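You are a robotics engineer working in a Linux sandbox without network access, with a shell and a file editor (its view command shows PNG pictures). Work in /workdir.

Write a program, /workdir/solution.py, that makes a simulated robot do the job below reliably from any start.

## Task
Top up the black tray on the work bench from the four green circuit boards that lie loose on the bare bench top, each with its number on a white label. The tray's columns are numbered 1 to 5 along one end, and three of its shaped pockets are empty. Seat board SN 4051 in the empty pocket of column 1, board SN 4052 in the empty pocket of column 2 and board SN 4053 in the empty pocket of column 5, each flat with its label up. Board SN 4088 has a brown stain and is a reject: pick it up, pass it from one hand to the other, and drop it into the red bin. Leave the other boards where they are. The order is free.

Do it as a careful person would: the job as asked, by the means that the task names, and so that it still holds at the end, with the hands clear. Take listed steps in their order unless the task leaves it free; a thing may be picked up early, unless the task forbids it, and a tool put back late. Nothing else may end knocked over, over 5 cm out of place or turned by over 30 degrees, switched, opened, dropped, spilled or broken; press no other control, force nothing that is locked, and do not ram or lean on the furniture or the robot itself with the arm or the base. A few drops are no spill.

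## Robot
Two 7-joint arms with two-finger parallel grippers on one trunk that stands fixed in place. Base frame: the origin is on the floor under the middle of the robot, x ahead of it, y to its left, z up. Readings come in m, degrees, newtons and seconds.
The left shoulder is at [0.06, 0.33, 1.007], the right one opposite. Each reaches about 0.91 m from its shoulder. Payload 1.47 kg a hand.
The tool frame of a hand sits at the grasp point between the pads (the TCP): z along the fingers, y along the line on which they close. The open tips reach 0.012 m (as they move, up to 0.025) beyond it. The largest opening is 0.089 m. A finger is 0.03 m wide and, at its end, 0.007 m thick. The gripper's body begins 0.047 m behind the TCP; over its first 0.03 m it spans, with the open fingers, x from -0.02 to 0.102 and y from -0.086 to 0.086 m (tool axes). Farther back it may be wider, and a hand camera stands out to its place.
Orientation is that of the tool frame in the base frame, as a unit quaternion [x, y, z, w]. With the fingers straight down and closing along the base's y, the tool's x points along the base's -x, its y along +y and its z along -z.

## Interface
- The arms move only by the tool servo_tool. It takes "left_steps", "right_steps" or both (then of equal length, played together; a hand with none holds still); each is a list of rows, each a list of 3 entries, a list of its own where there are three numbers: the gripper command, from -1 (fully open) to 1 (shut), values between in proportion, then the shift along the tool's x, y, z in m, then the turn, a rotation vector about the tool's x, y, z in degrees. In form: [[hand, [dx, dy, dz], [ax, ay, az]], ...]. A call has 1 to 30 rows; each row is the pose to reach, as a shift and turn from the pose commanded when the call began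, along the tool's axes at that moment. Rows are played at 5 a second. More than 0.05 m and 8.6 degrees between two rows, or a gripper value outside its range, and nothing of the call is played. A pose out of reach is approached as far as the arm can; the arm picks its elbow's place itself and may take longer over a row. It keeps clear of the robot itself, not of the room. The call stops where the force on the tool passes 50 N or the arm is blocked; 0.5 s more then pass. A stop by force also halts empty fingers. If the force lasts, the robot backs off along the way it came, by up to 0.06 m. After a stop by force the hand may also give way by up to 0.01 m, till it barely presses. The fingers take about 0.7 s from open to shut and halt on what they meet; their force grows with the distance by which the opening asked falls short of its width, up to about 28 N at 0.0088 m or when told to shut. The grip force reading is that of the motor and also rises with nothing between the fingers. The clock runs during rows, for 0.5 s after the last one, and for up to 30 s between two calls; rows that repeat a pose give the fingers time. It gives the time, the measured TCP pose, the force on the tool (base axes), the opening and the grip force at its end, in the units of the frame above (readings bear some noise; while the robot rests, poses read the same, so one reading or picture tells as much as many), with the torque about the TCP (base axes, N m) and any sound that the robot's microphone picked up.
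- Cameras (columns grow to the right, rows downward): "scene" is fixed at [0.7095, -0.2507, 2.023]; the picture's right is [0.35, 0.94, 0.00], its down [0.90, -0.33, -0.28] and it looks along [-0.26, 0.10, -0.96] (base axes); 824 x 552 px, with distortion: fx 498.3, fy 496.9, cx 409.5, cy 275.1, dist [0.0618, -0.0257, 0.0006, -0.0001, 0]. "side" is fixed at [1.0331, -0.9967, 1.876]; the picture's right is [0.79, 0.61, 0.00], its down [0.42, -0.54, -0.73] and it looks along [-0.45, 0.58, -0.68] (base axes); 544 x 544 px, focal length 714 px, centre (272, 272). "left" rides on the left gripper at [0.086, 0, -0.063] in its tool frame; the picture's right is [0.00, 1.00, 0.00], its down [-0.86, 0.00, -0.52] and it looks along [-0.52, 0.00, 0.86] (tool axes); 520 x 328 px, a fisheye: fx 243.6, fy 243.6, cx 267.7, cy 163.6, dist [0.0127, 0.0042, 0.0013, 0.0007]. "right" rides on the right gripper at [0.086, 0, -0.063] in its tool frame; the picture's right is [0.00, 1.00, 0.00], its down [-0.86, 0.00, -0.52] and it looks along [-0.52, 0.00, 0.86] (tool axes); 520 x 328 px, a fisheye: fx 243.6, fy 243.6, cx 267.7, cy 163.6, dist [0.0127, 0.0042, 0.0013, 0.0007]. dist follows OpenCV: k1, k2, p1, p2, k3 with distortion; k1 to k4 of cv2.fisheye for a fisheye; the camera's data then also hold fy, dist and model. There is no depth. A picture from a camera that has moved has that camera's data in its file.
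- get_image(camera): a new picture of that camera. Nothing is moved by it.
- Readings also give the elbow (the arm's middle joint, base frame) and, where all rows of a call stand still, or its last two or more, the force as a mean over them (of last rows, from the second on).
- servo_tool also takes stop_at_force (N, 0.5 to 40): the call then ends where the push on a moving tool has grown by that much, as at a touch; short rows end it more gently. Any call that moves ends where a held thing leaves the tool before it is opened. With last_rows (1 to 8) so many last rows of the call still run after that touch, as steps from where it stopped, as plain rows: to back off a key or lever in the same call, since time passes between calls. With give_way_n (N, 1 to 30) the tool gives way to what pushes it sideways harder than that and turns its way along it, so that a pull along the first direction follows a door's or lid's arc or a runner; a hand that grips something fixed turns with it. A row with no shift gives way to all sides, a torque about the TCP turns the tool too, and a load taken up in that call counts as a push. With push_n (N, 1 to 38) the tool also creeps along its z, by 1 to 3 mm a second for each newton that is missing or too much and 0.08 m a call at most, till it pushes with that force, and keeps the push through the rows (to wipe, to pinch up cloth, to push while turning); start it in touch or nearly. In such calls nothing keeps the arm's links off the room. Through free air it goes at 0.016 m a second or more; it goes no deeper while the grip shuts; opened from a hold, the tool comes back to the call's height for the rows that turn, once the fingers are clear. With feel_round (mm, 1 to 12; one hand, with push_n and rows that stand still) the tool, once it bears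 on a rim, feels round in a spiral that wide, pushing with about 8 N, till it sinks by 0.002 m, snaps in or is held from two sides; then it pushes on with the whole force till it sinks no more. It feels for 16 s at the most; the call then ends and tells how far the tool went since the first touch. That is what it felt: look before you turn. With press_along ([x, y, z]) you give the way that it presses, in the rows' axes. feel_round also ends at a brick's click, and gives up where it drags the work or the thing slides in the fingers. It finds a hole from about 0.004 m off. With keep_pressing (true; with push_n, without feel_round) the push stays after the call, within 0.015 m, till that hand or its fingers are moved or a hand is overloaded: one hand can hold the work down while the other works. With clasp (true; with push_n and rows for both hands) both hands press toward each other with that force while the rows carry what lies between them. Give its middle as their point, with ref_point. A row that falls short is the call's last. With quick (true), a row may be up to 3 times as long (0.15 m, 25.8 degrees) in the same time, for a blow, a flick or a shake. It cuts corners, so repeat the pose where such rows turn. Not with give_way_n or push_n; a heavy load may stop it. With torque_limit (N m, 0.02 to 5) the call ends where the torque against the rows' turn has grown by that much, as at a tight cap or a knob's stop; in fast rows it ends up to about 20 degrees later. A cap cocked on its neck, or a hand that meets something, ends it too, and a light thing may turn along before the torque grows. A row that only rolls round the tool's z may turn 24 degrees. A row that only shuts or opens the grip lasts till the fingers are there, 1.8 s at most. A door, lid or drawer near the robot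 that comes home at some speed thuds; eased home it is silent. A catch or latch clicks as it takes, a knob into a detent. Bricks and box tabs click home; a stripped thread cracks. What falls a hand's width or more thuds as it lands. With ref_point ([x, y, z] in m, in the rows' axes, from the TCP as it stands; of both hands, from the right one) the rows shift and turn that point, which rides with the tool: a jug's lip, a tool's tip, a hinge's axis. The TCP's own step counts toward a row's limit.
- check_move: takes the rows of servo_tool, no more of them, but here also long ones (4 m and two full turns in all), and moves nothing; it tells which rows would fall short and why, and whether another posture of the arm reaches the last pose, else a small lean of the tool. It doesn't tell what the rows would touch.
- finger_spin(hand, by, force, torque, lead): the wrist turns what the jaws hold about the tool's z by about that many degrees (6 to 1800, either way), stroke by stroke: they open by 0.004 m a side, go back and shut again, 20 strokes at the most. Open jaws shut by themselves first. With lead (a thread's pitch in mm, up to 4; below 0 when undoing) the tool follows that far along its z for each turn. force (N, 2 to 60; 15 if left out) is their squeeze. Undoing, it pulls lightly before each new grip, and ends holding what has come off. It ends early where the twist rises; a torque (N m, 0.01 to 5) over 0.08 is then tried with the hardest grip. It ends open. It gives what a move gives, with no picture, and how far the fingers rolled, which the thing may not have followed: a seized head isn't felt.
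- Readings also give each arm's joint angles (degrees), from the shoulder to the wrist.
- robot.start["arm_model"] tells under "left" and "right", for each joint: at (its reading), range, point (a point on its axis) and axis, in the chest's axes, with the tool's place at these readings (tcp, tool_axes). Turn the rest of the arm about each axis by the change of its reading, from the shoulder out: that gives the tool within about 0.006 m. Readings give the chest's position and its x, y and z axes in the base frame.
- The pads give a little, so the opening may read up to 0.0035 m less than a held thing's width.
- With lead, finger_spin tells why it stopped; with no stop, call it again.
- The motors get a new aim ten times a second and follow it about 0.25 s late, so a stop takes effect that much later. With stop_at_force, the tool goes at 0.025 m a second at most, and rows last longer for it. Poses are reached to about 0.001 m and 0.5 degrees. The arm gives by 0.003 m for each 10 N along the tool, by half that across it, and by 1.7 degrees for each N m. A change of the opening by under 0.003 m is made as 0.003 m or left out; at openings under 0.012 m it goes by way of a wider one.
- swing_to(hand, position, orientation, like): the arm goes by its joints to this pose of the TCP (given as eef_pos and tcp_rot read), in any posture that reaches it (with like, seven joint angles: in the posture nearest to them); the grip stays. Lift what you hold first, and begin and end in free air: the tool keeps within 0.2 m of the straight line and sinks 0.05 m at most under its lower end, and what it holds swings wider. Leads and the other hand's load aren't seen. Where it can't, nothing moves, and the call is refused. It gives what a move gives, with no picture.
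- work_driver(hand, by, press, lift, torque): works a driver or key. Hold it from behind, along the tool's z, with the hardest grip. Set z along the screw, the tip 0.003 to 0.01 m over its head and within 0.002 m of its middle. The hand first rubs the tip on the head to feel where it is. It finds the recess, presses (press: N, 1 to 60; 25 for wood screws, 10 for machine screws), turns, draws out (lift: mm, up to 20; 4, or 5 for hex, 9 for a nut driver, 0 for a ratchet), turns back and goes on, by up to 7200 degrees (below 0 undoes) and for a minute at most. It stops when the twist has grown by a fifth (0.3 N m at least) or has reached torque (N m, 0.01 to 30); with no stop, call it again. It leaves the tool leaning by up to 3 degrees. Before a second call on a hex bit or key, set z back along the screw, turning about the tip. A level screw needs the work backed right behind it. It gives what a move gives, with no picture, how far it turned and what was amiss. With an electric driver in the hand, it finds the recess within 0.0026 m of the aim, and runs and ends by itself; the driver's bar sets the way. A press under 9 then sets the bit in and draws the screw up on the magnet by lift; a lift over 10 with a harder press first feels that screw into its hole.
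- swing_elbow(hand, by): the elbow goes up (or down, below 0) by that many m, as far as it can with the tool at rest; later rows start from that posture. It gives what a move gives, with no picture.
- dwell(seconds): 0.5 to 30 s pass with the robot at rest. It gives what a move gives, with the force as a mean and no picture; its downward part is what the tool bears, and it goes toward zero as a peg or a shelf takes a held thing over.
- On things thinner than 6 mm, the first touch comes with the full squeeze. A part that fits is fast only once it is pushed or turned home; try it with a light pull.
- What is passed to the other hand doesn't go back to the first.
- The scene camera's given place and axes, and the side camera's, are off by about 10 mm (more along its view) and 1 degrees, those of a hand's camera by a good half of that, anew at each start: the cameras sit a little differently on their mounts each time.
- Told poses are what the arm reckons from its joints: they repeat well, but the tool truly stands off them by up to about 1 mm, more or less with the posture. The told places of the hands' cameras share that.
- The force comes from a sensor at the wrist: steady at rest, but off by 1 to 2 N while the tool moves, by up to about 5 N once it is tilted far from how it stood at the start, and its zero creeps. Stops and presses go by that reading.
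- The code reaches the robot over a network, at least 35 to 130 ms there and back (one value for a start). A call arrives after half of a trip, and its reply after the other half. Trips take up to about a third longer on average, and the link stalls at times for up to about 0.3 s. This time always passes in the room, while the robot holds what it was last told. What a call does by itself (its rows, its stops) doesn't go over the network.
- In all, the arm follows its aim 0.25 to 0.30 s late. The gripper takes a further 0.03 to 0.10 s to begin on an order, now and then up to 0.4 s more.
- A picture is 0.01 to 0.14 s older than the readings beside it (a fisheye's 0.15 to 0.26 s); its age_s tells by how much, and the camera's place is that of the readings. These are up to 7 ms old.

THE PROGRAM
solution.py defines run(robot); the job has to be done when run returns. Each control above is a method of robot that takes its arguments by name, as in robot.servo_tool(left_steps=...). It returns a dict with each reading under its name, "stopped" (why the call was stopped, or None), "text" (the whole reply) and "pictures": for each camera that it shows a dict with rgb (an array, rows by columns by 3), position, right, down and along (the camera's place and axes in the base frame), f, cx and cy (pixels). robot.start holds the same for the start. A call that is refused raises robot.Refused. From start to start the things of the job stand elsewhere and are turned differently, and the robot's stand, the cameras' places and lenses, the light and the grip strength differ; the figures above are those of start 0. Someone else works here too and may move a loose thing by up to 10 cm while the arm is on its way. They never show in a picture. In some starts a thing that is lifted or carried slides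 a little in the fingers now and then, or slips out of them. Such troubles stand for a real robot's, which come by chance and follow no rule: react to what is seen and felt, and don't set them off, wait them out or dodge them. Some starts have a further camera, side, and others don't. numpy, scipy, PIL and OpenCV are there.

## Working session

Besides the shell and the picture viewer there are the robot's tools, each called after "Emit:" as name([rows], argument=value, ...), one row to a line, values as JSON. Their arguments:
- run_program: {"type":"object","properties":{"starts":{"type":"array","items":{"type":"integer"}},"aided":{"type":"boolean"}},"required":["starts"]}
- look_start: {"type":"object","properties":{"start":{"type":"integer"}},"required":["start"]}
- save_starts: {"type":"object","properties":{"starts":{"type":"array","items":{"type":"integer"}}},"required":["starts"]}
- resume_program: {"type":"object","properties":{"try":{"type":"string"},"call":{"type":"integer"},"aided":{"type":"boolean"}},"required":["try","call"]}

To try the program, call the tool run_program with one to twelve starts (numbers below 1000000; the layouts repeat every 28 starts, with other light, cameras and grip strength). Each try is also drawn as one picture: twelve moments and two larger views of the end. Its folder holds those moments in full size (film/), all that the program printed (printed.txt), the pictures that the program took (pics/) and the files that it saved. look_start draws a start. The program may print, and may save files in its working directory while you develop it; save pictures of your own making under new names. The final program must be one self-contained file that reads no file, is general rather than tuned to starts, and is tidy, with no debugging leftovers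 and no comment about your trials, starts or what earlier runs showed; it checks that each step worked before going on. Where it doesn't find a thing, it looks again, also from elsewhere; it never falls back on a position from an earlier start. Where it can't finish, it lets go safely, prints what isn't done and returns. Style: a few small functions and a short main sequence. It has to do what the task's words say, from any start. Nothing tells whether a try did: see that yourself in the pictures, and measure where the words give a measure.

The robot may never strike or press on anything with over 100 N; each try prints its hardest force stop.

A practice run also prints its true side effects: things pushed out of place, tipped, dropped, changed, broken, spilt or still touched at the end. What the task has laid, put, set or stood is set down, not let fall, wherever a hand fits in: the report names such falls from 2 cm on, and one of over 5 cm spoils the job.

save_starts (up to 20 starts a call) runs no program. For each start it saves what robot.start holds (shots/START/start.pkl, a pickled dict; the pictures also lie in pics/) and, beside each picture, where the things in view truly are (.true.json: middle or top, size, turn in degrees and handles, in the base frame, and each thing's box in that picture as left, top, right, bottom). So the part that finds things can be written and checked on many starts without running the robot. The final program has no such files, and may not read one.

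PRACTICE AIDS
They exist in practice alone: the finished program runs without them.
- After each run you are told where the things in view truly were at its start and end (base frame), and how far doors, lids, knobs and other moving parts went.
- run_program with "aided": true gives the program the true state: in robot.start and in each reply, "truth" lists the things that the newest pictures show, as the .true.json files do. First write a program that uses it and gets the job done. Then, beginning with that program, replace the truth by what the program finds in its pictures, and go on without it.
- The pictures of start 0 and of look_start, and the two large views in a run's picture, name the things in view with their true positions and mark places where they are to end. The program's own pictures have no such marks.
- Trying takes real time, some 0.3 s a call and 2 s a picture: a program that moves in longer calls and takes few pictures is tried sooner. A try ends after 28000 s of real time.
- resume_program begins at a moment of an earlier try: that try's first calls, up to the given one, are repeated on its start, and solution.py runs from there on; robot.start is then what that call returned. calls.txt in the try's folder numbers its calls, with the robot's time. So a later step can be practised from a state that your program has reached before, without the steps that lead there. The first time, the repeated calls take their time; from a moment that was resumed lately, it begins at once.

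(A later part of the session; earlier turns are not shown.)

```bash
cd /workdir; cat dev/p0.py dev/p1.py dev/p2.py
```

```text
import itertools

import cv2
import numpy as np
from scipy.ndimage import gaussian_filter1d
from scipy.spatial.transform import Rotation

COLUMNS, REJECT = {"4051": 1, "4052": 2, "4053": 5}, "4088"
NUMBERS = [*COLUMNS, REJECT]
UP = np.array([0.0, 0.0, 1.0])


class Trouble(Exception):
    """A step did not work."""


# ---------------------------------------------------------------- poses

def pose(at=(0, 0, 0), turn=(0, 0, 0)):
    """4 x 4 pose from a place and a rotation vector in degrees."""
    out = np.eye(4)
    out[:3, :3] = Rotation.from_rotvec(turn, degrees=True).as_matrix()
    out[:3, 3] = at
    return out


def frame_of(x, y, z, at):
    return np.vstack([np.column_stack([x, y, z, at]), [0, 0, 0, 1]])


def turn_of(frame):
    return Rotation.from_matrix(frame[:3, :3]).as_rotvec(degrees=True)


def heading(frame):
    return np.degrees(np.arctan2(frame[1, 0], frame[0, 0]))


def carry(frame, points):
    return np.asarray(points) @ frame[:3, :3].T + frame[:3, 3]


def gap(one, other):
    """Distance (m) and angle (degrees) between two poses."""
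    step = inv(one) @ other
    return norm(step[:3, 3]), norm(turn_of(step))


def near(one, other, distance, angle):
    return np.all(np.less(gap(one, other), (distance, angle)))


def pointing_down(yaw, lean=0.0):
    """Tool turned so that its x has this heading; a lean lifts the camera's side."""
    return pose(turn=(0, 0, yaw)) @ pose(turn=(180, 0, 0)) @ pose(turn=(0, lean, 0))


inv, norm = np.linalg.inv, np.linalg.norm

# ---------------------------------------------------------------- moving

BENCH_HEIGHT, HEADROOM = 0.88, 0.11


def batches(path):
    return np.array_split(path, len(path) // 21 + 1)


class Arm:
    """One arm: its readings, what it can reach, and its moves."""

    def __init__(self, robot, readings, name):
        self.robot, self.readings, self.name = robot, readings, name
        model = robot.start["arm_model"][name]
        chest = frame_of(*robot.start["chest axes"], robot.start["chest position"])
        self.rest = np.radians(model["at"])
        self.limit = np.radians(model["range"]) + np.radians([8, -8])
        self.points = carry(chest, model["point"])
        axes = np.array(model["axis"]) @ chest[:3, :3].T
        self.axes = axes / norm(axes, axis=1, keepdims=True)
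        self.home = chest @ frame_of(*model["tool_axes"], model["tcp"])
        self.shoulder, self.sense = self.points[0], self.axes[0, 2]
        self.grip, self.held, self.level = -1.0, None, BENCH_HEIGHT + HEADROOM
        self.mount, self.gauged = np.eye(4), 0.0

    def read(self, what):
        return np.array(self.readings[f"{self.name}_{what}"])

    @property
    def tool(self):
        return pose(self.read("eef_pos"), Rotation.from_quat(self.read("tcp_rot")).as_rotvec(degrees=True))

    def polar(self, frame):
        """A tool pose as bearing, distance, height, two tilts and spin about the shoulder."""
        x, y = frame[:2, 3] - self.shoulder[:2]
        bearing = np.degrees(np.arctan2(y, x))
        local = pose(turn=-bearing * UP) @ frame
        axis = np.cross(local[:3, 2], UP)
        tilt = axis / (norm(axis) + 1e-9) * np.degrees(np.arctan2(norm(axis), -local[2, 2]))
        return np.array([bearing, np.hypot(x, y), frame[2, 3], *tilt[:2], heading(pose(turn=-tilt) @ local)])

    def placed(self, bearing, distance, height, roll, pitch, spin):
        return pose((*self.shoulder[:2], height), bearing * UP) @ pose((distance, 0, 0), (roll, pitch, 0)) @ pointing_down(spin)

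    def forward(self, joints):
        """Tool poses, joint places and joint axes for rows of joint angles."""
        frame = np.tile(np.eye(4), (len(joints), 1, 1))
        places, axes = [], []
        for point, axis, angle in zip(self.points, self.axes, (joints - self.rest).T):
            places.append(frame[:, :3, :3] @ point + frame[:, :3, 3])
            axes.append(frame[:, :3, :3] @ axis)
            link = np.tile(np.eye(4), (len(joints), 1, 1))
            link[:, :3, :3] = Rotation.from_rotvec(angle[:, None] * axis).as_matrix()
            link[:, :3, 3] = point - link[:, :3, :3] @ point
            frame = frame @ link
        return frame @ self.home, np.stack(places, 1), np.stack(axes, 1)

    def solve(self, goals, joints):
        """Joint angles near the given ones that reach the goals, and whether they do."""
        for _ in range(20):
            tools, places, axes = self.forward(joints)
            twist = Rotation.from_matrix(goals[:, :3, :3] @ tools[:, :3, :3].transpose(0, 2, 1)).as_rotvec()
            error = np.hstack([goals[:, :3, 3] - tools[:, :3, 3], 0.2 * twist])
            slope = np.concatenate([np.cross(axes, tools[:, None, :3, 3] - places), 0.2 * axes], 2)
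            pull = (slope @ error[..., None])[..., 0]
            slope[((joints <= self.limit[:, 0]) & (pull < 0)) | ((joints >= self.limit[:, 1]) & (pull > 0))] = 0
            step = (slope @ np.linalg.solve(slope.transpose(0, 2, 1) @ slope + 2e-4 * np.eye(6), error[..., None]))[..., 0]
            joints = np.clip(joints + step / np.maximum(1, np.abs(step).max(1, keepdims=True) / 0.4), *self.limit.T)
        return joints, norm(error, axis=1) < 5e-4

    def postures(self, goals):
        """For each goal, how awkward its easiest elbow-up posture is (infinite if there is none), and that posture."""
        seeds = [[self.sense * bearing - swivel, 30, swivel, 80, 0, 80, -self.sense * turn]
                 for bearing, *_, spin in map(self.polar, goals) for swivel in (-40, 0, 40) for turn in (spin, -spin)]
        joints, reached = self.solve(np.repeat(goals, 6, 0), np.radians(seeds))
        elbow = self.forward(joints)[1][:, 3, 2] - self.shoulder[2]
        room = np.minimum(joints - self.limit[:, 0], self.limit[:, 1] - joints).min(1)
        cost = 4 * np.maximum(0, 0.3 - room) + 3 * np.maximum(0, 0.9 - joints[:, 3]) + 0.3 * np.abs(joints[:, [2, 4]]).sum(1)
        cost = np.where(reached & (elbow > 0.08) & (joints[:, 3] > 0.52), cost, np.inf).reshape(-1, 6)
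        return cost.min(1), np.degrees(joints[6 * np.arange(len(cost)) + cost.argmin(1)])

    def call(self, method, **arguments):
        reply = getattr(self.robot, method)(**arguments)
        self.readings.update(reply)
        if self.held is not None and self.read("opening") < 0.008:
            self.held = None
            raise Trouble(f"the board slipped out of the {self.name} hand")
        return reply["stopped"]

    def rows(self, path):
        ways = inv(self.tool) @ np.array(path)
        return {f"{self.name}_steps": [[self.grip, way[:3, 3].tolist(), turn_of(way).tolist()] for way in ways]}

    def move(self, goal, touch=None):
        """Straight move; with touch it goes slowly and ends at that force. Tells whether it got there."""
        start = self.tool
        way = inv(start) @ goal
        count = int(max(norm(way[:3, 3]) / (0.005 if touch else 0.025), norm(turn_of(way)) / 6)) + 1
        path = [start @ pose(way[:3, 3] * k, turn_of(way) * k) for k in np.arange(1, count + 1) / count] + [goal]
        options = {"stop_at_force": touch} if touch else {}
        return not any(self.call("servo_tool", **self.rows(part), **options) for part in batches(path))

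    def set_opening(self, width):
        self.grip = float(np.clip(1 - width / 0.0445, -1, 1))
        self.call("servo_tool", **self.rows([self.tool] * 2))

    def raised(self, tool):
        """The pose, lifted till the hand and its load are above all that stands about."""
        points = hand_blocks(0.04)
        if self.held is not None:
            points = np.vstack([points, [carry(self.held, BOARD_CORNERS)]])
        return pose(max(0, self.level - carry(tool, points)[..., 2].min()) * UP) @ tool

    def arc(self, goal):
        """A way round the shoulder that keeps the last joint in its range; an empty hand swings round drawn in."""
        start, end = self.polar(self.tool), self.polar(goal)
        for place, last_joint in ((start, self.read("joint angles")[6]), (end, self.postures([goal])[1][0, 6])):
            place[5] -= 360 * np.round((place[5] + self.sense * last_joint) / 360)
        done = np.linspace(np.zeros(6), np.ones(6), 200)
        if self.held is None:
            early, late = (slice(1, 5), 0) if end[1] < start[1] else (0, slice(1, 5))
            done[:, early], done[:, late] = 1 - (1 - done[:, early]) ** 2.5, done[:, late] ** 2.5
        fine = [self.raised(self.placed(*between)) for between in start + done * (end - start)]
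        rows = np.cumsum([np.max(np.divide(gap(one, other), (0.035, 6.5))) for one, other in zip(fine, fine[1:])])
        return [fine[k + 1] for k in np.flatnonzero(np.diff(rows.astype(int), prepend=0))] + [goal] * 2

    def travel(self, goal):
        """Up into free air and across to above the goal."""
        goal = self.raised(goal)
        if gap(self.tool, self.raised(self.tool))[0] > 0.003:
            self.move(self.raised(self.tool))
        if near(self.tool, goal, 0.003, 1):
            return
        for part in batches(self.arc(goal)):
            if "every row is in reach" not in self.robot.check_move(**self.rows(part))["text"]:
                self.swing(goal)
                break
            if self.call("servo_tool", **self.rows(part)):
                break
        if not near(self.tool, goal, 0.01, 3):
            raise Trouble(f"the {self.name} hand did not get there")

    def swing(self, goal):
        """Goes by the joints, high up, where no smooth way leads to the goal."""
        self.move(pose(0.07 * UP) @ self.tool)
        self.call("swing_to", hand=self.name, position=(goal[:3, 3] + 0.07 * UP).tolist(),
                  orientation=Rotation.from_matrix(goal[:3, :3]).as_quat().tolist(), like=self.postures([goal])[1][0].tolist())
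        self.move(goal)

    def reach(self, goal):
        """Travels and comes gently down to the goal."""
        self.travel(goal)
        if not near(self.tool, goal, 0.002, 1) and not self.move(goal, touch=4):
            raise Trouble(f"something is in the {self.name} hand's way")

    def look(self):
        """A picture of the hand's camera, whose mount is gauged by where it shows the open fingers."""
        picture = self.robot.get_image(camera=self.name)["pictures"][self.name]
        view, opening = View(picture), self.read("opening")
        if opening > 0.085:
            fingers, share = view.fit(finger_edges(opening), self.tool, [6, 6, 6, 0.3, 0.3, 0.6], (20, 12, 6, 3, 2))
            if share > self.gauged:
                self.mount, self.gauged = inv(view.camera) @ self.tool @ inv(fingers) @ view.camera, share
        view.camera = view.camera @ self.mount
        view.hide(self.tool, hand_blocks(opening)[:4])
        return view

# ---------------------------------------------------------------- shapes

LIGHT, GREEN = np.array([0.3, 0.4, 0.3]), np.array([-1.0, 2.0, -1.0])
BOARD, TRAY, BIN = (0.092, 0.058, 0.0136), (0.58, 0.42, 0.075), (0.16, 0.115, 0.06)
BOARD_CORNERS = np.array(list(itertools.product((-0.5, 0.5), (-0.5, 0.5), (0, 1)))) * BOARD
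PCB, CONNECTOR = 0.0016, (-0.035, -0.01)
OUTLINE = [(46, -29), (46, 29), (-13, 29), (-13, 10), (-46, 10), (-46, -29)]
POCKET = [(48.3, -31), (48.3, 31), (-16, 31), (-16, 12), (-48.3, 12), (-48.3, -31)]
PLATE, SEAT = 0.014, 0.031
CELLS = {(row, column): pose((0.168 - 0.112 * row, 0.0735 * (column - 3), 0))
         for row in range(4) for column in range(1, 6)}


def rectangle(x0, x1, y0, y1):
    return [(x1, y0), (x1, y1), (x0, y1), (x0, y0)]


def disc(x, y, radius):
    return [(x + radius * np.cos(a), y + radius * np.sin(a)) for a in np.arange(8) * np.pi / 4]


# What is on a board: outline (mm), height (mm), brightness.
PARTS = {"label": (rectangle(31.8, 40.8, -5, 21), 1.7, 1.0),
         "pins": (rectangle(5.6, 19, -3.6, 9.8), 1.8, 0.95),
         "chip": (rectangle(7.1, 17.5, -2.1, 8.3), 2.6, 0.3),
         "coil": (rectangle(-9.5, -0.5, 14.8, 25.3), 5.0, 0.3),
         "resistor": (rectangle(-8.6, -3.2, -19.7, -7.7), 3.0, 0.85),
         "diode": (rectangle(8.4, 14.8, 15.5, 23.7), 3.5, 0.85),
         "fuse": (rectangle(24.3, 28.3, -7.7, 0.3), 3.0, 0.85),
         "crystal": (rectangle(20, 28.3, 18.3, 22.5), 4.0, 0.95),
         "pad": (disc(41, -24, 3.1), 1.6, 0.85),
         "other pad": (disc(41, 24, 3.1), 1.6, 0.85),
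         "can": (disc(18.6, -18.9, 5.5), 9.0, 0.8),
         "other can": (disc(34.3, -16.7, 5.5), 9.0, 0.8),
         "connector": (rectangle(-44.5, -25.5, -27.5, 7.5), 13.6, 0.25)}

# Digits as pen strokes, in tenths of a millimetre.
STROKES = {"0": [0, 18, 7, 14, 10, 5, 10, -5, 7, -14, 0, -18, -7, -14, -10, -5, -10, 5, -7, 14, 0, 18],
           "1": [-9, 11, 1, 18, 1, -17, -10, -17, 13, -17],
           "2": [-10, 11, -6, 17, 1, 18, 7, 16, 10, 9, 7, 2, -6, -9, -10, -17, 13, -17],
           "3": [-10, 11, -6, 17, 1, 18, 7, 16, 9, 9, 5, 2, -3, 1, 6, 0, 11, -8, 8, -15, 0, -18, -7, -16, -11, -10],
           "5": [11, 18, -7, 18, -9, 0, -3, 4, 5, 4, 10, -2, 11, -8, 7, -15, 0, -18, -7, -16, -11, -11],
           "8": [0, 1, 7, 4, 9, 10, 6, 16, 0, 18, -6, 16, -9, 10, -7, 4, 7, -1, 10, -8, 7, -15, 0, -18, -7, -15, -10, -8, -7, -1, 0, 1]}


def edges(corners, height, colour, spacing, margin=0.0):
    """Rows of point, direction, outward normal and colour change along a flat polygon (mm)."""
    rows = []
    corners = np.array([(x, y, height) for x, y in corners]) / 1000
    for one, other in zip(corners, np.roll(corners, -1, 0)):
        length = norm(other - one) * 1000
        along = (other - one) / norm(other - one)
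        count = max(1, round((length - 2 * margin) / spacing))
        for far in margin + (np.arange(count) + 0.5) / count * (length - 2 * margin):
            rows.append([one + along * far / 1000, along, np.cross(along, UP), colour])
    return np.array(rows)


def board_edges():
    rim = edges(OUTLINE, 1.6, -GREEN, 3.5, 1)
    rows = [rim[rim[:, 0, 0] > -0.02]]
    for name, colour in (("label", GREEN), ("pins", GREEN), ("chip", LIGHT), ("coil", LIGHT), ("resistor", GREEN),
                         ("diode", GREEN), ("fuse", GREEN), ("pad", np.array([-1.5, 0.5, 1])), ("other pad", np.array([-1.5, 0.5, 1]))):
        rows.append(edges(*PARTS[name][:2], colour, 3, 0.5))
    return np.vstack(rows)


def tray_edges():
    rim = edges(POCKET, 1000 * PLATE, 2 * LIGHT, 9, 5)
    rim = rim[rim[:, 0, 0] > -0.048]
    return np.vstack([rim + [cell[:3, 3], [0] * 3, [0] * 3, [0] * 3] for cell in CELLS.values()])


def box_gap(points, frame, size, wall=np.inf):
    """How far the points keep from the walls of a box that stands on the frame's plane; below zero inside them."""
    local = carry(inv(frame), points)
    out = np.abs(local[..., :2]) - np.divide(size[:2], 2)
    beside = norm(out.clip(0), axis=-1) + out.max(-1).clip(max=0)
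    return np.maximum.reduce([beside, -wall - beside, local[..., 2] - size[2]])


def tip_reach(opening):
    """How far the finger tips stand beyond the TCP."""
    return np.sqrt(0.055 ** 2 - (opening / 2 - 0.009) ** 2) - 0.03


def finger_edges(opening):
    half, tip = opening / 2, tip_reach(opening) - 0.0027
    rows = []
    for side in (-1, 1):
        x, y, z = np.eye(3) * [1, side, 1]
        for k in np.linspace(0, 1, 6):
            rows += [[0.016 * x + (half + 0.0068) * y + (tip - 0.002 - 0.007 * k) * z, z, y, LIGHT],
                     [0.016 * x + (half + 0.0035 + 0.0025 * k) * y + tip * z, y, z, LIGHT],
                     [-0.0144 * x + (half + 0.0002) * y + (tip - 0.006 - 0.022 * k) * z, z, -y, LIGHT],
                     [(0.01 - 0.02 * k) * x + half * y + (tip + 0.00127) * z, x, -y, LIGHT]]
    return np.array(rows)


def hand_blocks(opening):
    """The hand as convex blocks, each given by its corners in the tool frame; the fingers come first."""
    half, tip = opening / 2, tip_reach(opening)
    root = [(half, tip - 0.042), (half + 0.015, tip - 0.042)]
    finger = root + [(half, tip), (half + 0.009, tip)]
    link = root + [(0.051 + 0.8 * half, tip - 0.066 - 0.35 * half), (0.012, -0.08)]
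    blocks = [[(x, side * y, z) for x in (-width, width) for y, z in section]
              for width, section in ((0.016, finger), (0.013, link)) for side in (-1, 1)]
    blocks.append([(x, y, z) for width, z in ((0.022, -0.047), (0.05, -0.22)) for x in (-width, width) for y in (-0.05, 0.05)])
    for x, z in (((-0.058, -0.03), (-0.08, -0.12)), ((0.07, 0.105), (-0.06, -0.1))):
        blocks.append(list(itertools.product(x, (-0.02, 0.02), z)))
    return np.array(blocks)


BOARD_EDGES, TRAY_EDGES = board_edges(), tray_edges()


# ---------------------------------------------------------------- seeing

class View:
    """A picture, its colour cast taken out, with its camera."""

    def __init__(self, picture, mount=np.eye(4)):
        self.lens = picture
        self.camera = frame_of(*(picture[key] for key in ("right", "down", "along", "position"))) @ mount
        rgb = picture["rgb"].astype(np.float32)
        light = rgb.mean(2)
        bright = (light > np.percentile(light, 50)) & (rgb.max(2) < 250)
        cast = np.median(rgb[bright] / light[bright, None], 0)
        self.rgb = rgb / (cast * np.percentile(light, 90)).astype(np.float32)
        self.clear = np.ones(light.shape, np.uint8)
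        if picture.get("model") == "fisheye":
            rows, columns = np.indices(light.shape)
            self.clear[np.hypot(columns - picture["cx"], rows - picture["cy"]) > 1.02 * picture["f"]] = 0

    def project(self, points):
        x, y, z = np.moveaxis(carry(inv(self.camera), points), -1, 0)
        lens = self.lens
        k = lens.get("dist", np.zeros(5))
        if lens.get("model") == "fisheye":
            off = np.hypot(x, y) + 1e-9
            angle = np.arctan2(off, z)
            scale = angle * np.polyval([*k[::-1], 1], angle ** 2) / off
            u, v = x * scale, y * scale
        else:
            x, y = x / z, y / z
            square = x * x + y * y
            scale = np.polyval([k[4], k[1], k[0], 1], np.minimum(square, 1.5))
            u = x * scale + 2 * k[2] * x * y + k[3] * (square + 2 * x * x)
            v = y * scale + 2 * k[3] * x * y + k[2] * (square + 2 * y * y)
        return np.stack([lens["cx"] + lens["f"] * u, lens["cy"] + lens.get("fy", lens["f"]) * v], -1)

    def hide(self, frame, blocks):
        """Marks what these blocks cover as unseen."""
        for block in blocks:
            hull = cv2.convexHull(self.project(carry(frame, block)).round().astype(np.int32))
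            cv2.fillConvexPoly(self.clear, hull, 0)
            cv2.polylines(self.clear, [hull], True, 0, 5)

    def sample(self, pixels):
        """Colours at a grid of pixels, and whether they are seen."""
        pixels = pixels.astype(np.float32)
        return cv2.remap(self.rgb, pixels, None, cv2.INTER_CUBIC), cv2.remap(self.clear, pixels, None, cv2.INTER_NEAREST) > 0

    def sees(self, points):
        return self.sample(self.project(points)[None])[1][0]

    def flat(self, frame, half, cell):
        """The picture as it lies on the frame's plane: columns along its x, rows along its y."""
        x, y = np.meshgrid(*(np.arange(-round(h / cell), round(h / cell) + 1) * cell for h in half))
        return self.sample(self.project(carry(frame, np.dstack([x, y, 0 * x]))))

    def edge_offsets(self, model, frame, reach):
        """For each edge point: its pixel normal, how far along it the edge is seen, its strength, whether in view."""
        at, ahead, outside = (self.project(carry(frame, model[:, 0] + 0.001 * way)) for way in (0, model[:, 1], model[:, 2]))
        along = (ahead - at) / norm(ahead - at, axis=1, keepdims=True)
        normal = along[:, ::-1] * [1, -1]
        size = ((outside - at) * normal).sum(1)
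        normal *= np.sign(size)[:, None]
        steps = np.arange(-reach - 2, reach + 2.1, 0.5)
        line = at[:, None] + steps[:, None] * normal[:, None]
        colours = sum(self.sample(line + side * along[:, None])[0] for side in (-1, 0, 1)) / 3
        rise = np.gradient(gaussian_filter1d((colours @ model[:, 3, :, None])[..., 0], 1.5, mode="nearest"), axis=1)
        best = 3 + (rise * np.exp(-0.25 * (steps / reach) ** 2))[:, 3:-3].argmax(1)
        before, peak, after = (rise[np.arange(len(at)), best + k] for k in (-1, 0, 1))
        offset = steps[best] + np.clip(0.25 * (after - before) / np.maximum(2 * peak - before - after, 1e-6), -0.5, 0.5)
        return normal, offset, peak, self.sample(at[None])[1][0] & (np.abs(size) > 0.2)

    def fit(self, model, guess, slack, reaches=(6, 4, 2.5, 2)):
        """The pose near the guess at which the model's edges lie on the picture's, and the share that do.

        slack: how far the guess may be off along (mm) and about (degrees) its axes."""
        def placed(change):
            return guess @ pose(change[:3] / 1000, change[3:])

        change = np.zeros(6)
        prior = np.diag(1 / np.square(slack))
        for reach in reaches:
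            normal, offset, strength, seen = self.edge_offsets(model, placed(change), reach)
            if seen.sum() < 20:
                return guess, 0.0
            across = [(self.project(carry(placed(change + d), model[:, 0])) * normal).sum(1) for d in np.vstack([np.zeros(6), 0.1 * np.eye(6)])]
            slope = (np.array(across[1:]) - across[0]).T / 0.1
            trust = seen * np.clip(strength / 0.012 - 0.25, 0, 1)
            step = np.zeros(6)
            for width in np.geomspace(reach, reach / 4, 8):
                weight = trust / (1 + ((offset - slope @ step) / width) ** 2) ** 2
                step = np.linalg.solve((slope.T * weight) @ slope + prior, (slope.T * weight) @ offset - prior @ change)
            change = change + step
        return placed(change), (trust * (np.abs(offset - slope @ step) < 0.9)).sum() / seen.sum()
```

```bash
cd /workdir; cat dev/p3.py dev/p4.py
```

```text
def blur(picture, width):
    return cv2.GaussianBlur(picture, (0, 0), width)


def board_templates(cell, turns):
    """A board from above at each turn: its greenness, its brightness, and what it covers."""
    middle, half = 150, round(0.057 / cell)
    top = np.zeros((2 * middle + 1, 2 * middle + 1, 3), np.float32)
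    for corners, colour in [(OUTLINE, (1, 0.65, 1))] + [(corners, (0, light, 1)) for corners, _, light in PARTS.values()]:
        cv2.fillPoly(top, [np.round(2 * np.array(corners) + middle).astype(np.int32)], colour)
    top = blur(top, 1600 * cell)
    turned = []
    for turn in turns:
        warp = cv2.getRotationMatrix2D((middle, middle), -turn, 0.0005 / cell)
        warp[:, 2] += half - middle
        turned.append(cv2.warpAffine(top, warp, (2 * half + 1, 2 * half + 1)))
    green, light, cover = np.moveaxis(turned, -1, 0)
    return green, light / np.maximum(cover, 0.01), cover


def likeness(patches, templates, weights):
    """Weighted correlation of each patch with each template."""
    patches, templates, weights = (np.reshape(stack, (len(stack), np.size(templates[0]))) for stack in (patches, templates, weights))
    weights = weights / weights.sum(1, keepdims=True)
    templates = templates - (templates * weights).sum(1, keepdims=True)
    spread = np.square(patches) @ weights.T - np.square(patches @ weights.T)
    return patches @ (templates * weights).T / np.sqrt((spread + 2e-4) * (np.square(templates) * weights).sum(1))


def spot_boards(view, centre, half, least=0.55):
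    """Rough poses of the boards that lie round this point at its height, the clearest first."""
    cell, turns = 0.003, np.arange(0, 360, 6)
    green, light, cover = board_templates(cell, turns)
    rim = len(cover[0]) // 2
    colours, seen = view.flat(pose(centre + PCB * UP), np.ceil(np.divide(half, cell) + rim) * cell, cell / 2)
    colours = blur(colours * seen[..., None], 1)[::2, ::2]
    maps = np.float32([colours @ GREEN / (blur(colours @ LIGHT, 3) + 0.1), colours @ LIGHT])
    blob = blur(maps[0], 6) - blur(maps[0], 14)
    peaks = (blob == cv2.dilate(blob, np.ones((9, 9)))) & (blob > 0.008) & (cv2.dilate(blur(maps[0], 3), np.ones((25, 25))) < 0.6)
    rows, columns = np.nonzero(cv2.dilate(np.uint8(peaks), np.ones((13, 13)))[rim:-rim, rim:-rim])
    patches = np.lib.stride_tricks.sliding_window_view(maps, cover[0].shape, (1, 2))[:, rows, columns]
    around = np.array([cv2.dilate(one, np.ones((5, 5))) for one in cover])
    scores = np.minimum(likeness(patches[0], green, around), likeness(patches[1], light, cover ** 4))
    places = centre + cell * np.column_stack([columns + rim - blob.shape[1] // 2, rows + rim - blob.shape[0] // 2, 0 * rows])
    boards = []
    while len(rows) and scores.max() > least:
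        place, turn = np.unravel_index(scores.argmax(), scores.shape)
        boards.append(pose(places[place], turns[turn] * UP))
        scores[norm(places - places[place], axis=1) < 0.05] = 0
    return boards


def spot_tray(view, centre, half):
    """Rough pose of the tray, from the grid of its boards."""
    boards = spot_boards(view, centre, half)
    places = np.array([board[:3, 3] for board in boards])
    cells = np.array([cell[:3, 3] for cell in CELLS.values()])
    votes = []
    for board, cell in itertools.product(boards, CELLS.values()):
        expected = carry(board @ inv(cell), cells)
        apart = norm(expected[:, None] - places, axis=2)
        filled = apart.min(1) < 0.025
        votes.append((filled.sum() - 0.7 * (view.sees(expected) & ~filled).sum(), filled, apart.argmin(1)))
    if not votes or max(vote[0] for vote in votes) < 4:
        raise Trouble("the tray is not in view")
    _, filled, nearest = max(votes, key=lambda vote: vote[0])
    warp = cv2.estimateAffinePartial2D(cells[filled, :2].copy(), places[nearest[filled], :2].copy(), ransacReprojThreshold=0.012)[0]
    eye = view.camera[:3, 3]
    middle = eye + (np.append(warp[:, 2], centre[2]) - eye) / norm(warp[:, 0])
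    return pose(middle, heading(warp) * UP)


def spot_bin(view, centre, half):
    """Pose of the red bin's foot, x along its length."""
    cell, turns = 0.003, np.arange(0, 180, 4)
    colours, seen = view.flat(pose(centre + BIN[2] * UP), half, cell)
    colours = blur(colours, 1)
    red = np.float32(seen * np.where(colours[..., 0] - colours[..., 1:].max(2) > 0.25 * colours[..., 0] + 0.03, 1, -1))
    around = cell * np.dstack([*np.meshgrid(*[np.arange(-35, 36)] * 2), -np.ones((71, 71))])
    scores = np.array([cv2.filter2D(red, -1, np.float32(box_gap(around, pose(turn=turn * UP), BIN) < 0), borderType=cv2.BORDER_CONSTANT) for turn in turns])
    if scores.max() * cell ** 2 < 0.4 * BIN[0] * BIN[1]:
        raise Trouble("the red bin is not in view")
    turn, row, column = np.unravel_index(scores.argmax(), scores.shape)
    return pose(centre + cell * np.array([column - red.shape[1] // 2, row - red.shape[0] // 2, 0]), turns[turn] * UP)


def fit_tray(view, rough):
    """The pose of the tray that a close picture shows within a few centimetres of this one."""
    guesses = [rough @ pose((x, y, 0)) for x in np.arange(-3, 4) * 0.009 for y in (-0.012, 0, 0.012)]
    tray, share = max((view.fit(TRAY_EDGES, guess, [8, 8, 15, 1, 1, 2], (10, 6, 4, 2.5, 2)) for guess in guesses), key=lambda fit: fit[1])
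    if share < 0.55:
        raise Trouble("the tray is not where it was expected")
    return view.fit(TRAY_EDGES, tray, [8, 8, 8, 1, 1, 2], (3, 2))[0]


def fit_board(view, guesses):
    """The pose of the board that the picture shows near one of these poses."""
    fits = [view.fit(BOARD_EDGES, guess, [5, 5, 5, 4, 4, 5], (14, 10, 6, 4, 2.5, 2)) for guess in guesses]
    board, share = max(fits, key=lambda fit: fit[1])
    if share < 0.5:
        raise Trouble("the board is not where it was expected")
    return view.fit(BOARD_EDGES, board, [5, 5, 5, 4, 4, 5], (3, 2))[0]


def read_label(view, board):
    """For each number, how badly it fits the board's label and stain."""
    label, seen = view.flat(board @ pose((0.036, 0.0144, PCB), 90 * UP), (0.0052, 0.0031), 0.0001)
    chip, chip_seen = view.flat(board @ pose((0.0123, 0.0031, 0.0026)), (0.004, 0.004), 0.001)
    stained = (chip[..., 0] - chip[..., 2]).mean() > 0.25 * chip.mean()
    misfits = []
    for number in NUMBERS:
        ink = np.zeros(seen.shape, np.float32)
        cv2.polylines(ink, [np.reshape(STROKES[digit], (-1, 2)) + (x, 31) for digit, x in zip(number[1:], (19, 52, 85))], False, 1, 4)
        match = max(cv2.matchTemplate(np.float32(-label @ LIGHT), blur(ink, width)[5:-5, 12:-4], cv2.TM_CCOEFF_NORMED).max() for width in (2.5, 3.5, 4.5, 6))
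        misfits.append(seen.all() * np.log(1 - match ** 2) + chip_seen.all() * (stained != (number == REJECT)))
    return np.array(misfits)


def greenness(view, frame, half):
    """The share of this rectangle that shows the green of a board; not a number if it is out of view."""
    colours, seen = view.flat(frame, half, 0.002)
    green = blur(colours, 1) @ GREEN > 0.15 * blur(colours, 1) @ LIGHT + 0.03
    return green[seen].mean() if seen.mean() > 0.4 else np.nan


def empty_pockets(view, tray):
    """For each board that is to be seated, the cell of its column that shows no board."""
    pockets = {}
    for number, column in COLUMNS.items():
        empty = [(row, column) for row in range(4) if greenness(view, tray @ CELLS[row, column] @ pose((0.016, 0, 0)), (0.024, 0.024)) < 0.05]
        if len(empty) != 1:
            raise Trouble(f"column {column} does not show one empty pocket")
        pockets[number] = empty[0]
    return pockets


# ---------------------------------------------------------------- the bench

CLUTTER_HEIGHT = 0.085


def hand_points(opening):
    blocks = hand_blocks(opening)
    one, other = np.triu_indices(8, 1)
    return np.concatenate([blocks] + [blocks[:, one] * k + blocks[:, other] * (1 - k) for k in (0.25, 0.5, 0.75)], 1).reshape(-1, 3)


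class Bench:
    """What stands on the bench, as last seen, and how well a hand fits in between."""

    def __init__(self):
        self.tray = pose((0.6, 0, BENCH_HEIGHT + SEAT), 180 * UP)
        self.bin = self.view = None
        self.boards, self.pockets = [], {}

    @property
    def top(self):
        return self.tray[2, 3] - SEAT

    @property
    def tray_foot(self):
        return self.tray @ pose((0.006, 0, -SEAT))

    def pocket(self, number):
        return self.tray @ CELLS[self.pockets[number]]

    def clutter(self, at):
        """Round a point, each cell's distance from the things that show dark or sharp-edged in the scene picture."""
        cell, half = 0.004, 55
        frame = pose((*at[:2], self.top))
        colours, seen = self.view.flat(frame, [half * cell] * 2, cell / 2)
        red = np.log(blur(colours[..., 0], 1.2)[::2, ::2].clip(0.03))
        taken = (red < np.percentile(red[35:-35, 35:-35], 65) - 0.22) | (cv2.morphologyEx(red, cv2.MORPH_GRADIENT, np.ones((3, 3))) > 0.2)
        rows, columns = (np.indices(red.shape) - half) * cell
        ground = carry(frame, np.dstack([columns, rows, 0 * rows - 1]))
        known = [box_gap(ground, self.tray_foot, TRAY) < 0.03, box_gap(ground, self.bin, BIN) < 0.025]
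        known += [box_gap(ground, board, BOARD) < 0.012 for board in self.boards]
        taken = cv2.morphologyEx(np.uint8(taken & seen[::2, ::2] & ~np.any(known, 0)), cv2.MORPH_CLOSE, np.ones((13, 13)))
        apart = cell * (cv2.distanceTransform(1 - taken, cv2.DIST_L2, 5) - cv2.distanceTransform(taken, cv2.DIST_L2, 5))
        return lambda points: apart[tuple(np.moveaxis(((points - at)[..., 1::-1] / cell + half).round().astype(int).clip(0, 2 * half), -1, 0))]

    def tightness(self, tools, opening, at):
        """A cost that grows as a hand in each of these poses nears anything but the board at that point."""
        points = np.array([carry(tool, hand_points(opening)) for tool in tools])
        rough = [np.maximum(self.clutter(at)(points), points[..., 2] - self.top - CLUTTER_HEIGHT), box_gap(points, self.bin, BIN, 0.004)]
        rough += [box_gap(points, board, BOARD) for board in self.boards if norm(board[:2, 3] - at[:2]) > 0.03]
        room = np.minimum(box_gap(points, self.tray_foot, TRAY, 0.012), (np.min(rough, 0) + 0.006) / 4).min(1)
        return np.where(room > 0.0005, (0.003 / room) ** 2, np.inf)


def effort(arm, tools):
    """How awkward it is for the arm to come down to each of these poses."""
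    return arm.postures(tools)[0] + arm.postures([arm.raised(tool) for tool in tools])[0]


def aimed(at, distance, yaw, lean):
    """Tool pose whose camera has this point at that distance, a little above the middle of its picture."""
    turned = pointing_down(yaw, lean)
    return pose(at - carry(turned, np.array([0.086, 0, -0.063]) + distance * np.array([-0.326, 0, 0.946]))) @ turned


def connector_grips():
    """Ways to hold a board by the top of its connector: tool pose on the board, width between the fingers, cost."""
    for yaw, width, cost in ((0, 0.035, 0), (90, 0.018, 1), (-90, 0.018, 1), (180, 0.035, 2)):
        for lean in (-30, -20, -10, 0, 10, 20, 30, 40):
            corner = -0.015 * np.sign(lean)
            tip = pose((*CONNECTOR, 0.007)) @ pointing_down(yaw) @ pose((corner * (1 - abs(lean) / 45) ** 2, 0, 0), (0, lean, 0))
            yield tip @ pose((-corner, 0, -tip_reach(width))), width, cost + (lean / 25) ** 2
```

```bash
cd /workdir; cat dev/p5.py dev/w.py dev/mk.sh; cat dev/lib.py; cat dev/t_plan.py
```

```text
# ---------------------------------------------------------------- the job

class Job:
    """The steps of the job, and what is still to do."""

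    def __init__(self, robot):
        readings = dict(robot.start)
        self.robot, self.bench = robot, Bench()
        self.arms = [Arm(robot, readings, name) for name in ("left", "right")]
        self.todo, self.setbacks, self.passed_to = set(NUMBERS), 0, None
        self.chance = np.random.default_rng(0)

    def other(self, arm):
        return self.arms[arm is self.arms[0]]

    def easiest(self, costs, what):
        """Index of the lowest cost; after setbacks, other good choices get their turn."""
        costs = np.array(costs) + self.chance.uniform(0, 0.5 * min(self.setbacks, 4), np.shape(costs))
        if not np.isfinite(costs.min()):
            raise Trouble(f"there is no way to {what}")
        return np.unravel_index(costs.argmin(), costs.shape)

    def park(self, arm, spin=0):
        """Takes the arm aside, clear of the bench and of the scene camera's view."""
        ahead = 15 * round(heading(self.bench.tray @ pose(turn=180 * UP)) / 15)
        arm.travel(arm.placed(ahead - 90 * arm.sense, 0.33, BENCH_HEIGHT + 0.3, 0, 0, spin))

    def gauge(self, arm):
        for spin in (0, 60, -60, 120):
            if arm.gauged < 0.75:
                self.park(arm, spin)
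                arm.look()

    def look_at(self, at, distances, tight=True):
        """Brings the handier camera near this point; gives its arm."""
        views = [(distance, aimed(at, distance, yaw, lean)) for distance in distances for yaw in range(0, 360, 24) for lean in (-10, 0, 15, 30, 45)]
        floor = max(self.bench.top + 0.022, at[2] + 0.02)
        distances, tools = zip(*[view for view in views if carry(view[1], hand_blocks(0.089))[..., 2].min() > floor])
        costs = 40 * np.array(distances) + (self.bench.tightness(tools, 0.089, at) if tight else 0)
        side, choice = self.easiest([costs + effort(arm, tools) + [1.5 * far + abs(spin) / 400 for _, far, *_, spin in map(arm.polar, tools)]
                                     for arm in self.arms], "look there")
        arm = self.arms[side]
        self.park(self.other(arm))
        if arm.grip > -1:
            arm.set_opening(0.089)
        arm.reach(tools[choice])
        return arm

    def survey(self):
        """Finds the tray, its empty pockets, the bin and the loose boards."""
        bench, middle, half = self.bench, np.array([0.55, 0, BENCH_HEIGHT]), (0.6, 0.95)
        for _ in range(2):
            for arm in self.arms:
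                self.gauge(arm)
                self.park(arm)
            bench.view = View(self.robot.get_image(camera="scene")["pictures"]["scene"])
            rough = spot_tray(bench.view, middle + SEAT * UP, half)
            as_expected, bench.tray = near(bench.tray, rough, 1, 8), rough
            if as_expected:
                break
        view = self.look_at(carry(rough, (0.1, 0, 0)), [0.23], tight=False).look()
        bench.tray = fit_tray(view, rough)
        bench.view.camera = bench.tray @ inv(rough) @ bench.view.camera
        bench.pockets = bench.pockets or empty_pockets(bench.view, bench.tray)
        middle[2] = bench.top
        bench.bin = spot_bin(bench.view, middle, half)
        bench.boards = [board for board in spot_boards(bench.view, middle, half) if box_gap(board[:3, 3], bench.tray_foot, TRAY) > 0
                        and box_gap(board[:3, 3], bench.bin, BIN) > 0][:len(self.todo)]
        if not bench.boards:
            raise Trouble("no loose board is in view")

    def find(self, arm, rough):
        """The exact pose of the board that lies about there, and how badly each number fits it."""
        view = arm.look()
        board = fit_board(view, spot_boards(view, rough[:3, 3], (0.02, 0.02), 0.3)[:2] + [rough])
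        return board, read_label(view, board)

    def plan(self, board, number):
        """The arm and the grip that suit both where the board lies and where it goes."""
        grips, widths, costs = map(np.array, zip(*connector_grips()))
        places = [(board, 0.016)] + ([(self.bench.pocket(number) @ pose(0.007 * UP), 0.01)] if number != REJECT else [])
        costs = np.array([costs] * 2)
        for place, play in places:
            for width in set(widths):
                costs[:, widths == width] += self.bench.tightness(place @ grips[widths == width], width + play, place[:3, 3])
            costs += [effort(arm, place @ grips) for arm in self.arms]
        if number == REJECT:
            costs += [[min(effort(self.passed_to or self.other(arm), self.drops()))] for arm in self.arms]
        side, choice = self.easiest(costs, f"take board SN {number}")
        return self.arms[side], grips[choice], widths[choice]

    def pick(self, rough):
        """Reads the board's number and lifts it; gives the arm and the number."""
        at = carry(rough, (0.02, 0.004, 0))
        board, misfits = self.find(self.look_at(at, (0.105, 0.12, 0.135, 0.15, 0.18)), rough)
        misfits += [0 if number in self.todo else 0.5 for number in NUMBERS]
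        for _ in range(3):
            number = NUMBERS[misfits.argmin()]
            arm, grip, width = self.plan(board, number)
            self.park(self.other(arm))
            arm.travel(board @ grip)
            arm.set_opening(width + 0.016)
            arm.reach(pose(0.025 * UP) @ board @ grip)
            planned, (board, more) = board, self.find(arm, board)
            misfits += more
            if NUMBERS[misfits.argmin()] == number and near(planned, board, 0.008, 6):
                break
        else:
            raise Trouble("the board does not stay as it was seen")
        if not arm.move(board @ grip, touch=4) and not near(arm.tool, board @ grip, 0.003, 3):
            raise Trouble("the fingers met something")
        arm.set_opening(0)
        if abs(arm.read("opening") - width) > 0.004:
            raise Trouble("the fingers missed the connector")
        arm.held, self.origin = inv(arm.tool) @ board, board
        arm.move(pose(0.02 * UP) @ arm.tool)
        misfits += read_label(self.check_hold(arm), arm.tool @ arm.held)
        if NUMBERS[misfits.argmin()] != number:
            raise Trouble("the label reads differently in the hand")
        return arm, number

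    def check_hold(self, arm):
        """Measures how the board sits in the fingers; gives the picture."""
        view, pivot = arm.look(), pose((0, 0, 0.02))
        guesses = [arm.tool @ pivot @ pose(turn=(0, droop, 0)) @ inv(pivot) @ arm.held for droop in (0, -8, 8, -16, 16, -26, 26)]
        arm.held = inv(arm.tool) @ fit_board(view, guesses)
        return view

    def align(self, arm, number):
        """Measures board and pocket in one picture; gives the board's pose in its pocket."""
        view = self.check_hold(arm)
        view.hide(arm.tool @ arm.held, [BOARD_CORNERS])
        self.bench.tray = fit_tray(view, self.bench.tray)
        return inv(self.bench.pocket(number)) @ arm.tool @ arm.held

    def seat(self, arm, number):
        """Lowers the board into its pocket till the finger tips meet the tray, and lets it go."""
        def above(height):
            return self.bench.pocket(number) @ pose(height * UP) @ inv(arm.held)

        arm.travel(above(0.025))
        self.align(arm, number)
        for _ in range(5):
            arm.move(above(0.025), touch=4)
            if not near(self.align(arm, number), pose(0.025 * UP), 0.0015, 1.5):
                continue
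            width = arm.read("opening")
            arm.move(above(PLATE - carry(inv(arm.held), hand_blocks(width))[..., 2].min()), touch=3)
            self.check_hold(arm)
            if carry(inv(self.bench.pocket(number)) @ arm.tool @ arm.held, BOARD_CORNERS[::2])[:, 2].max() < PLATE - 0.002:
                break
        else:
            raise Trouble(f"board SN {number} does not go into its pocket")
        arm.held = None
        arm.set_opening(width + 0.01)
        arm.move(pose(0.03 * UP) @ arm.tool)
        pocket = self.bench.pocket(number)
        seated = inv(pocket) @ fit_board(arm.look(), [pocket, pocket @ pose(0.008 * UP)])
        if carry(seated, BOARD_CORNERS[::2])[:, 2].max() > 0.005:
            raise Trouble(f"board SN {number} does not lie flat in its pocket")

    def hand_over(self, giver):
        """The other hand takes the board by its edges, from behind; gives that arm."""
        taker, back = self.other(giver), pose(-0.09 * UP)
        grips = [pose((0.018, 0, 0.01 - tip_reach(BOARD[1])), yaw * UP) for yaw in (0, 180)]
        meetings = np.array([pose((x, 0, self.bench.top + 0.27), (90 * giver.sense, 0, 0)) @ pose(turn=spin * UP)
                             for x in (0.45, 0.55, 0.65) for spin in range(0, 360, 30)])
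        costs = giver.postures(meetings @ inv(giver.held))[0] + 30 * (carry(inv(self.bench.tray), meetings[:, :3, 3])[:, 0] - 0.2).clip(0)
        side, choice = self.easiest([costs + taker.postures(meetings @ grip)[0] + taker.postures(meetings @ grip @ back)[0] for grip in grips], "pass the board")
        taker.travel(meetings[choice] @ grips[side] @ back)
        taker.set_opening(0.089)
        giver.travel(meetings[choice] @ inv(giver.held))
        self.check_hold(giver)
        board = giver.tool @ giver.held
        taker.move(board @ grips[side] @ pose(-0.04 * UP))
        if not taker.move(board @ grips[side], touch=5):
            raise Trouble("the taking hand met something")
        taker.set_opening(0)
        if abs(taker.read("opening") - BOARD[1]) > 0.005:
            raise Trouble("the taking hand missed the board")
        taker.held, giver.held, self.passed_to = inv(taker.tool) @ board, None, taker
        giver.set_opening(giver.read("opening") + 0.02)
        giver.move(giver.tool @ back)
        self.park(giver)
        return taker

    def drops(self):
        return [self.bench.bin @ pose(0.055 * UP) @ pointing_down(yaw, lean) @ pose((0.018, 0, 0)) for yaw in (0, 180) for lean in (0, -15, 15)]

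    def discard(self, arm):
        """Lets the board go low inside the bin."""
        def low(choice):
            return self.bench.bin @ pose(0.045 * UP) @ turns[choice] @ inv(arm.held)

        turns = [pointing_down(yaw, lean) for yaw in (0, 180) for lean in (0, -15, 15)]
        choice, = self.easiest(effort(arm, [low(k) for k in range(6)]) + [0, 1, 1] * 2, "reach the bin")
        arm.travel(pose(0.15 * UP) @ low(choice))
        view = arm.look()
        view.hide(arm.tool @ arm.held, [BOARD_CORNERS])
        seen = spot_bin(view, self.bench.bin[:3, 3], (0.22, 0.22))
        self.bench.bin = seen if (inv(seen) @ self.bench.bin)[0, 0] > 0 else seen @ pose(turn=180 * UP)
        arm.reach(low(choice))
        arm.held = None
        arm.set_opening(arm.read("opening") + 0.01)
        arm.travel(arm.tool)
        if not greenness(arm.look(), self.bench.bin, (0.07, 0.05)) > 0.1:
            raise Trouble("the reject is not in the bin")

    def next_board(self):
        boards = self.bench.boards
        choice, = self.easiest([3 * min(arm.polar(board)[1] for arm in self.arms) for board in boards], "reach a board")
        arm, number = self.pick(boards[choice])
        if number == REJECT:
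            self.discard(arm if arm is self.passed_to else self.hand_over(arm))
        else:
            self.seat(arm, number)
        self.todo.discard(number)
        del boards[choice]

    def let_go(self):
        """Lays a board that is still held back where it came from, and frees both hands."""
        for arm in self.arms:
            if arm.held is not None:
                arm.travel(self.origin @ inv(arm.held))
                arm.move(self.origin @ inv(arm.held), touch=3)
                arm.held = None
            if arm.grip == 1:
                arm.set_opening(arm.read("opening") + 0.012)
            arm.travel(arm.tool)


def run(robot):
    job = Job(robot)
    while job.todo and job.setbacks < 4:
        try:
            job.let_go()
            job.survey()
            while job.bench.boards:
                job.next_board()
        except (Trouble, robot.Refused) as trouble:
            print(f"Trying again: {trouble}")
            job.setbacks += 1
    job.let_go()
    for arm in job.arms:
        job.park(arm)
    for number in sorted(job.todo):
        print(f"Not done: board SN {number}")


# ---- development only
import pickle, sys
LOG, EV = [], []
_run, _look, _call, _swing, _plan, _align, _hold = run, Arm.look, Arm.call, Arm.swing, Job.plan, Job.align, Job.check_hold
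def _six(T): return np.r_[T[:3, 3] * 1000, turn_of(T)].round(1)
def _who(): 
    f, names = sys._getframe(2), []
    while f and len(names) < 6: names.append(f.f_code.co_name); f = f.f_back
    return [n for n in names if not n.startswith('_') and n not in ('look', 'call', 'move', '<genexpr>')]
def ev(arm, *a): EV.append(f"{arm.readings['time_s']:6.1f} " + ' '.join(map(str, a))); open('events.txt', 'w').write('\n'.join(EV) + '\n')
class _Robot:
    def __init__(s, r): s.r = r
    def __getattr__(s, k): return getattr(s.r, k)
    def get_image(s, camera):
        s.last = s.r.get_image(camera=camera)
        if camera == 'scene': LOG.append(('scene', 'scene', s.last['pictures']['scene'], {}, s.last.get('truth')))
        return s.last
def _l(self):
    v = _look(self)
    LOG.append((_who()[0], self.name, v.lens, {'mount': self.mount, 'held': self.held, 'tray': JOB[0].bench.tray, 'who': _who(), **{k: x for k, x in self.readings.items() if k not in ('pictures', 'truth', 'text', 'arm_model')}}, self.robot.last.get('truth')))
    ev(self, 'look', len(LOG) - 1, self.name, _who()[:2], 'gauged', round(self.gauged, 2))
    return v
def _c(self, method, **kw):
    try: s = _call(self, method, **kw)
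    finally:
        r = self.readings
        if r['stopped'] or 'heard' in r['text'] or 'sound' in r['text']: ev(self, 'STOP', self.name, _who()[:3], r['stopped'], self.read('contact_force'), self.read('eef_pos'), [l for l in r['text'].split('\n') if 'sound' in l or 'heard' in l])
    if _who()[0] == 'set_opening': ev(self, 'opening', self.name, self.read('opening'), self.read('contact_force'))
    return s
def _s(self, goal): ev(self, 'SWING', self.name, self.polar(self.tool).round(2), self.polar(goal).round(2), self.read('joint angles')); print('SWING'); _swing(self, goal)
def _p(self, board, number):
    arm, grip, width = _plan(self, board, number)
    ev(arm, 'plan', number, arm.name, 'board', _six(board), 'yaw', round(heading(grip)), 'lean', round(np.degrees(np.arcsin(grip[2, 0]))))
    print(number, arm.name, round(heading(grip)), round(np.degrees(np.arcsin(grip[2, 0]))), round(arm.readings['time_s']))
    return arm, grip, width
def _a(self, arm, number):
    x = _align(self, arm, number); ev(arm, 'align', _six(x)); return x
def _h(self, arm):
    old = arm.held; v = _hold(self, arm); ev(arm, 'hold change', _six(inv(old) @ arm.held), 'share', round(v.fit(BOARD_EDGES, arm.tool @ arm.held, [1] * 6, (2,))[1], 2)); return v
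_read, _init, JOB = read_label, Job.__init__, []
def read_label(view, board):
    m = _read(view, board); ev(JOB[0].arms[0], 'read', (m - m.min()).round(2)); return m
def _i(self, robot): _init(self, robot); JOB.append(self)
_T = Trouble.__init__
def _t(self, msg): _T(self, msg); ev(JOB[0].arms[0], 'TROUBLE', msg)
Arm.look, Arm.call, Arm.swing, Job.plan, Job.align, Job.check_hold, Job.__init__, Trouble.__init__ = _l, _c, _s, _p, _a, _h, _i, _t
def run(robot):
    np.set_printoptions(suppress=True, linewidth=200)
    try: _run(_Robot(robot))
    finally: pickle.dump(LOG, open('log.pkl', 'wb'))
cd /workdir/dev; cat p0.py p1.py p2.py p3.py p4.py p5.py > final.py; cat final.py w.py > ../solution.py; python -m pyflakes final.py 2>/dev/null; wc -l final.py
from util import *
exec(open('/workdir/dev/p0.py').read()); exec(open('/workdir/dev/p1.py').read()); exec(open('/workdir/dev/p2.py').read()); exec(open('/workdir/dev/p3.py').read()); exec(open('/workdir/dev/p4.py').read()); exec(open('/workdir/dev/p5.py').read())
np.set_printoptions(precision=4,suppress=True,linewidth=160)
def u8(a): return np.clip(a,0,255).astype(np.uint8)
def toolof(rd,h): return pose(rd[h+'_eef_pos'],Rotation.from_quat(rd[h+'_tcp_rot']).as_rotvec(degrees=True))
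def six(T): return np.r_[T[:3,3]*1000,turn_of(T)].round(2)
def draw(v,model,frame,s=2,reach=2):
    im=cv2.resize(u8(v.rgb*200*(0.6+0.4*v.clear[...,None])),None,fx=s,fy=s,interpolation=cv2.INTER_CUBIC)
    n,o,st,seen=v.edge_offsets(model,frame,reach); px=v.project(carry(frame,model[:,0]))
    for p,a,b,c in zip(px,o,st,seen):
        if c: cv2.circle(im,tuple(int(round(x)) for x in (p+.5)*s-.5),1,(0,0,255) if abs(a)<.9 and b>.01 else (255,0,0),-1)
    return im
def truetray(T):
    t=[t for t in T if t['name']=='station tray pocket B1'][0]
    return pose(t['top'],(0,0,t['yaw']-90))@inv(CELLS[1,1])
RUNS=['006_start0','007_start3','007_start11','007_start13','007_start16','007_start17','007_start20']
def log(run): return pickle.load(open(f'/workdir/runs/{run}/log.pkl','rb'))
def trueboards(T): return [pose((*t['centre'][:2],t['foot_top_z'][0]),(0,0,t['yaw']-90)) for t in T if t['name']=='circuit board' and 'centre' in t]
def fmount(L,h):
    R=[]
    for tag,cam,pic,rd,tr in L:
        if cam!=h: continue
        v=View(pic); T=toolof(rd,cam)
        F,sh=v.fit(finger_edges(rd[cam+'_opening']),T,[6,6,6,.3,.3,.6],(20,12,6,3,2))
        R.append((sh,inv(v.camera)@T@inv(F)@v.camera))
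    return max(R,key=lambda r:r[0])[1]
from lib import *
import sys,time
class R: pass
for n in map(int,sys.argv[1:]) if sys.argv[1:] else range(28):
    r=R(); r.start=start(n); T=truth(n); job=Job(r); b=job.bench
    b.view=View(r.start['pictures']['scene']); mid=np.array([.55,0,.88])
    rough=spot_tray(b.view,mid+SEAT*UP,(.6,.95)); b.tray=truetray(T); b.view.camera=b.tray@inv(rough)@b.view.camera
    t=[t for t in T if t['name']=='rework bin'][0]; b.bin=pose((*t['centre'][:2],.88),t['yaw']*UP)
    b.boards=sorted([x for x in trueboards(T) if x[2,3]<.89],key=lambda x:carry(inv(b.tray),x[:3,3])[1]); b.pockets={'4051':(1,1),'4052':(1,2),'4053':(0,5)}
    out=[]
    E=job.easiest
    def e(c,w): job.c=np.min(c); return E(c,w)
    job.easiest=e
    for B,nums in zip(b.boards,(['4088'],['4051','4052'],['4051','4052'],['4053'])):
        for num in nums:
            try:
                arm,g,w=job.plan(B,num); out.append(f"{num[2:]}{arm.name[0]} {round(heading(g)):4d}/{round(np.degrees(np.arcsin(g[2,0]))):3d} {job.c:4.1f}")
            except Trouble: out.append(f'{num[2:]}  ---- NONE ---')
    print(f'{n:2d}',' | '.join(out),flush=True)
```

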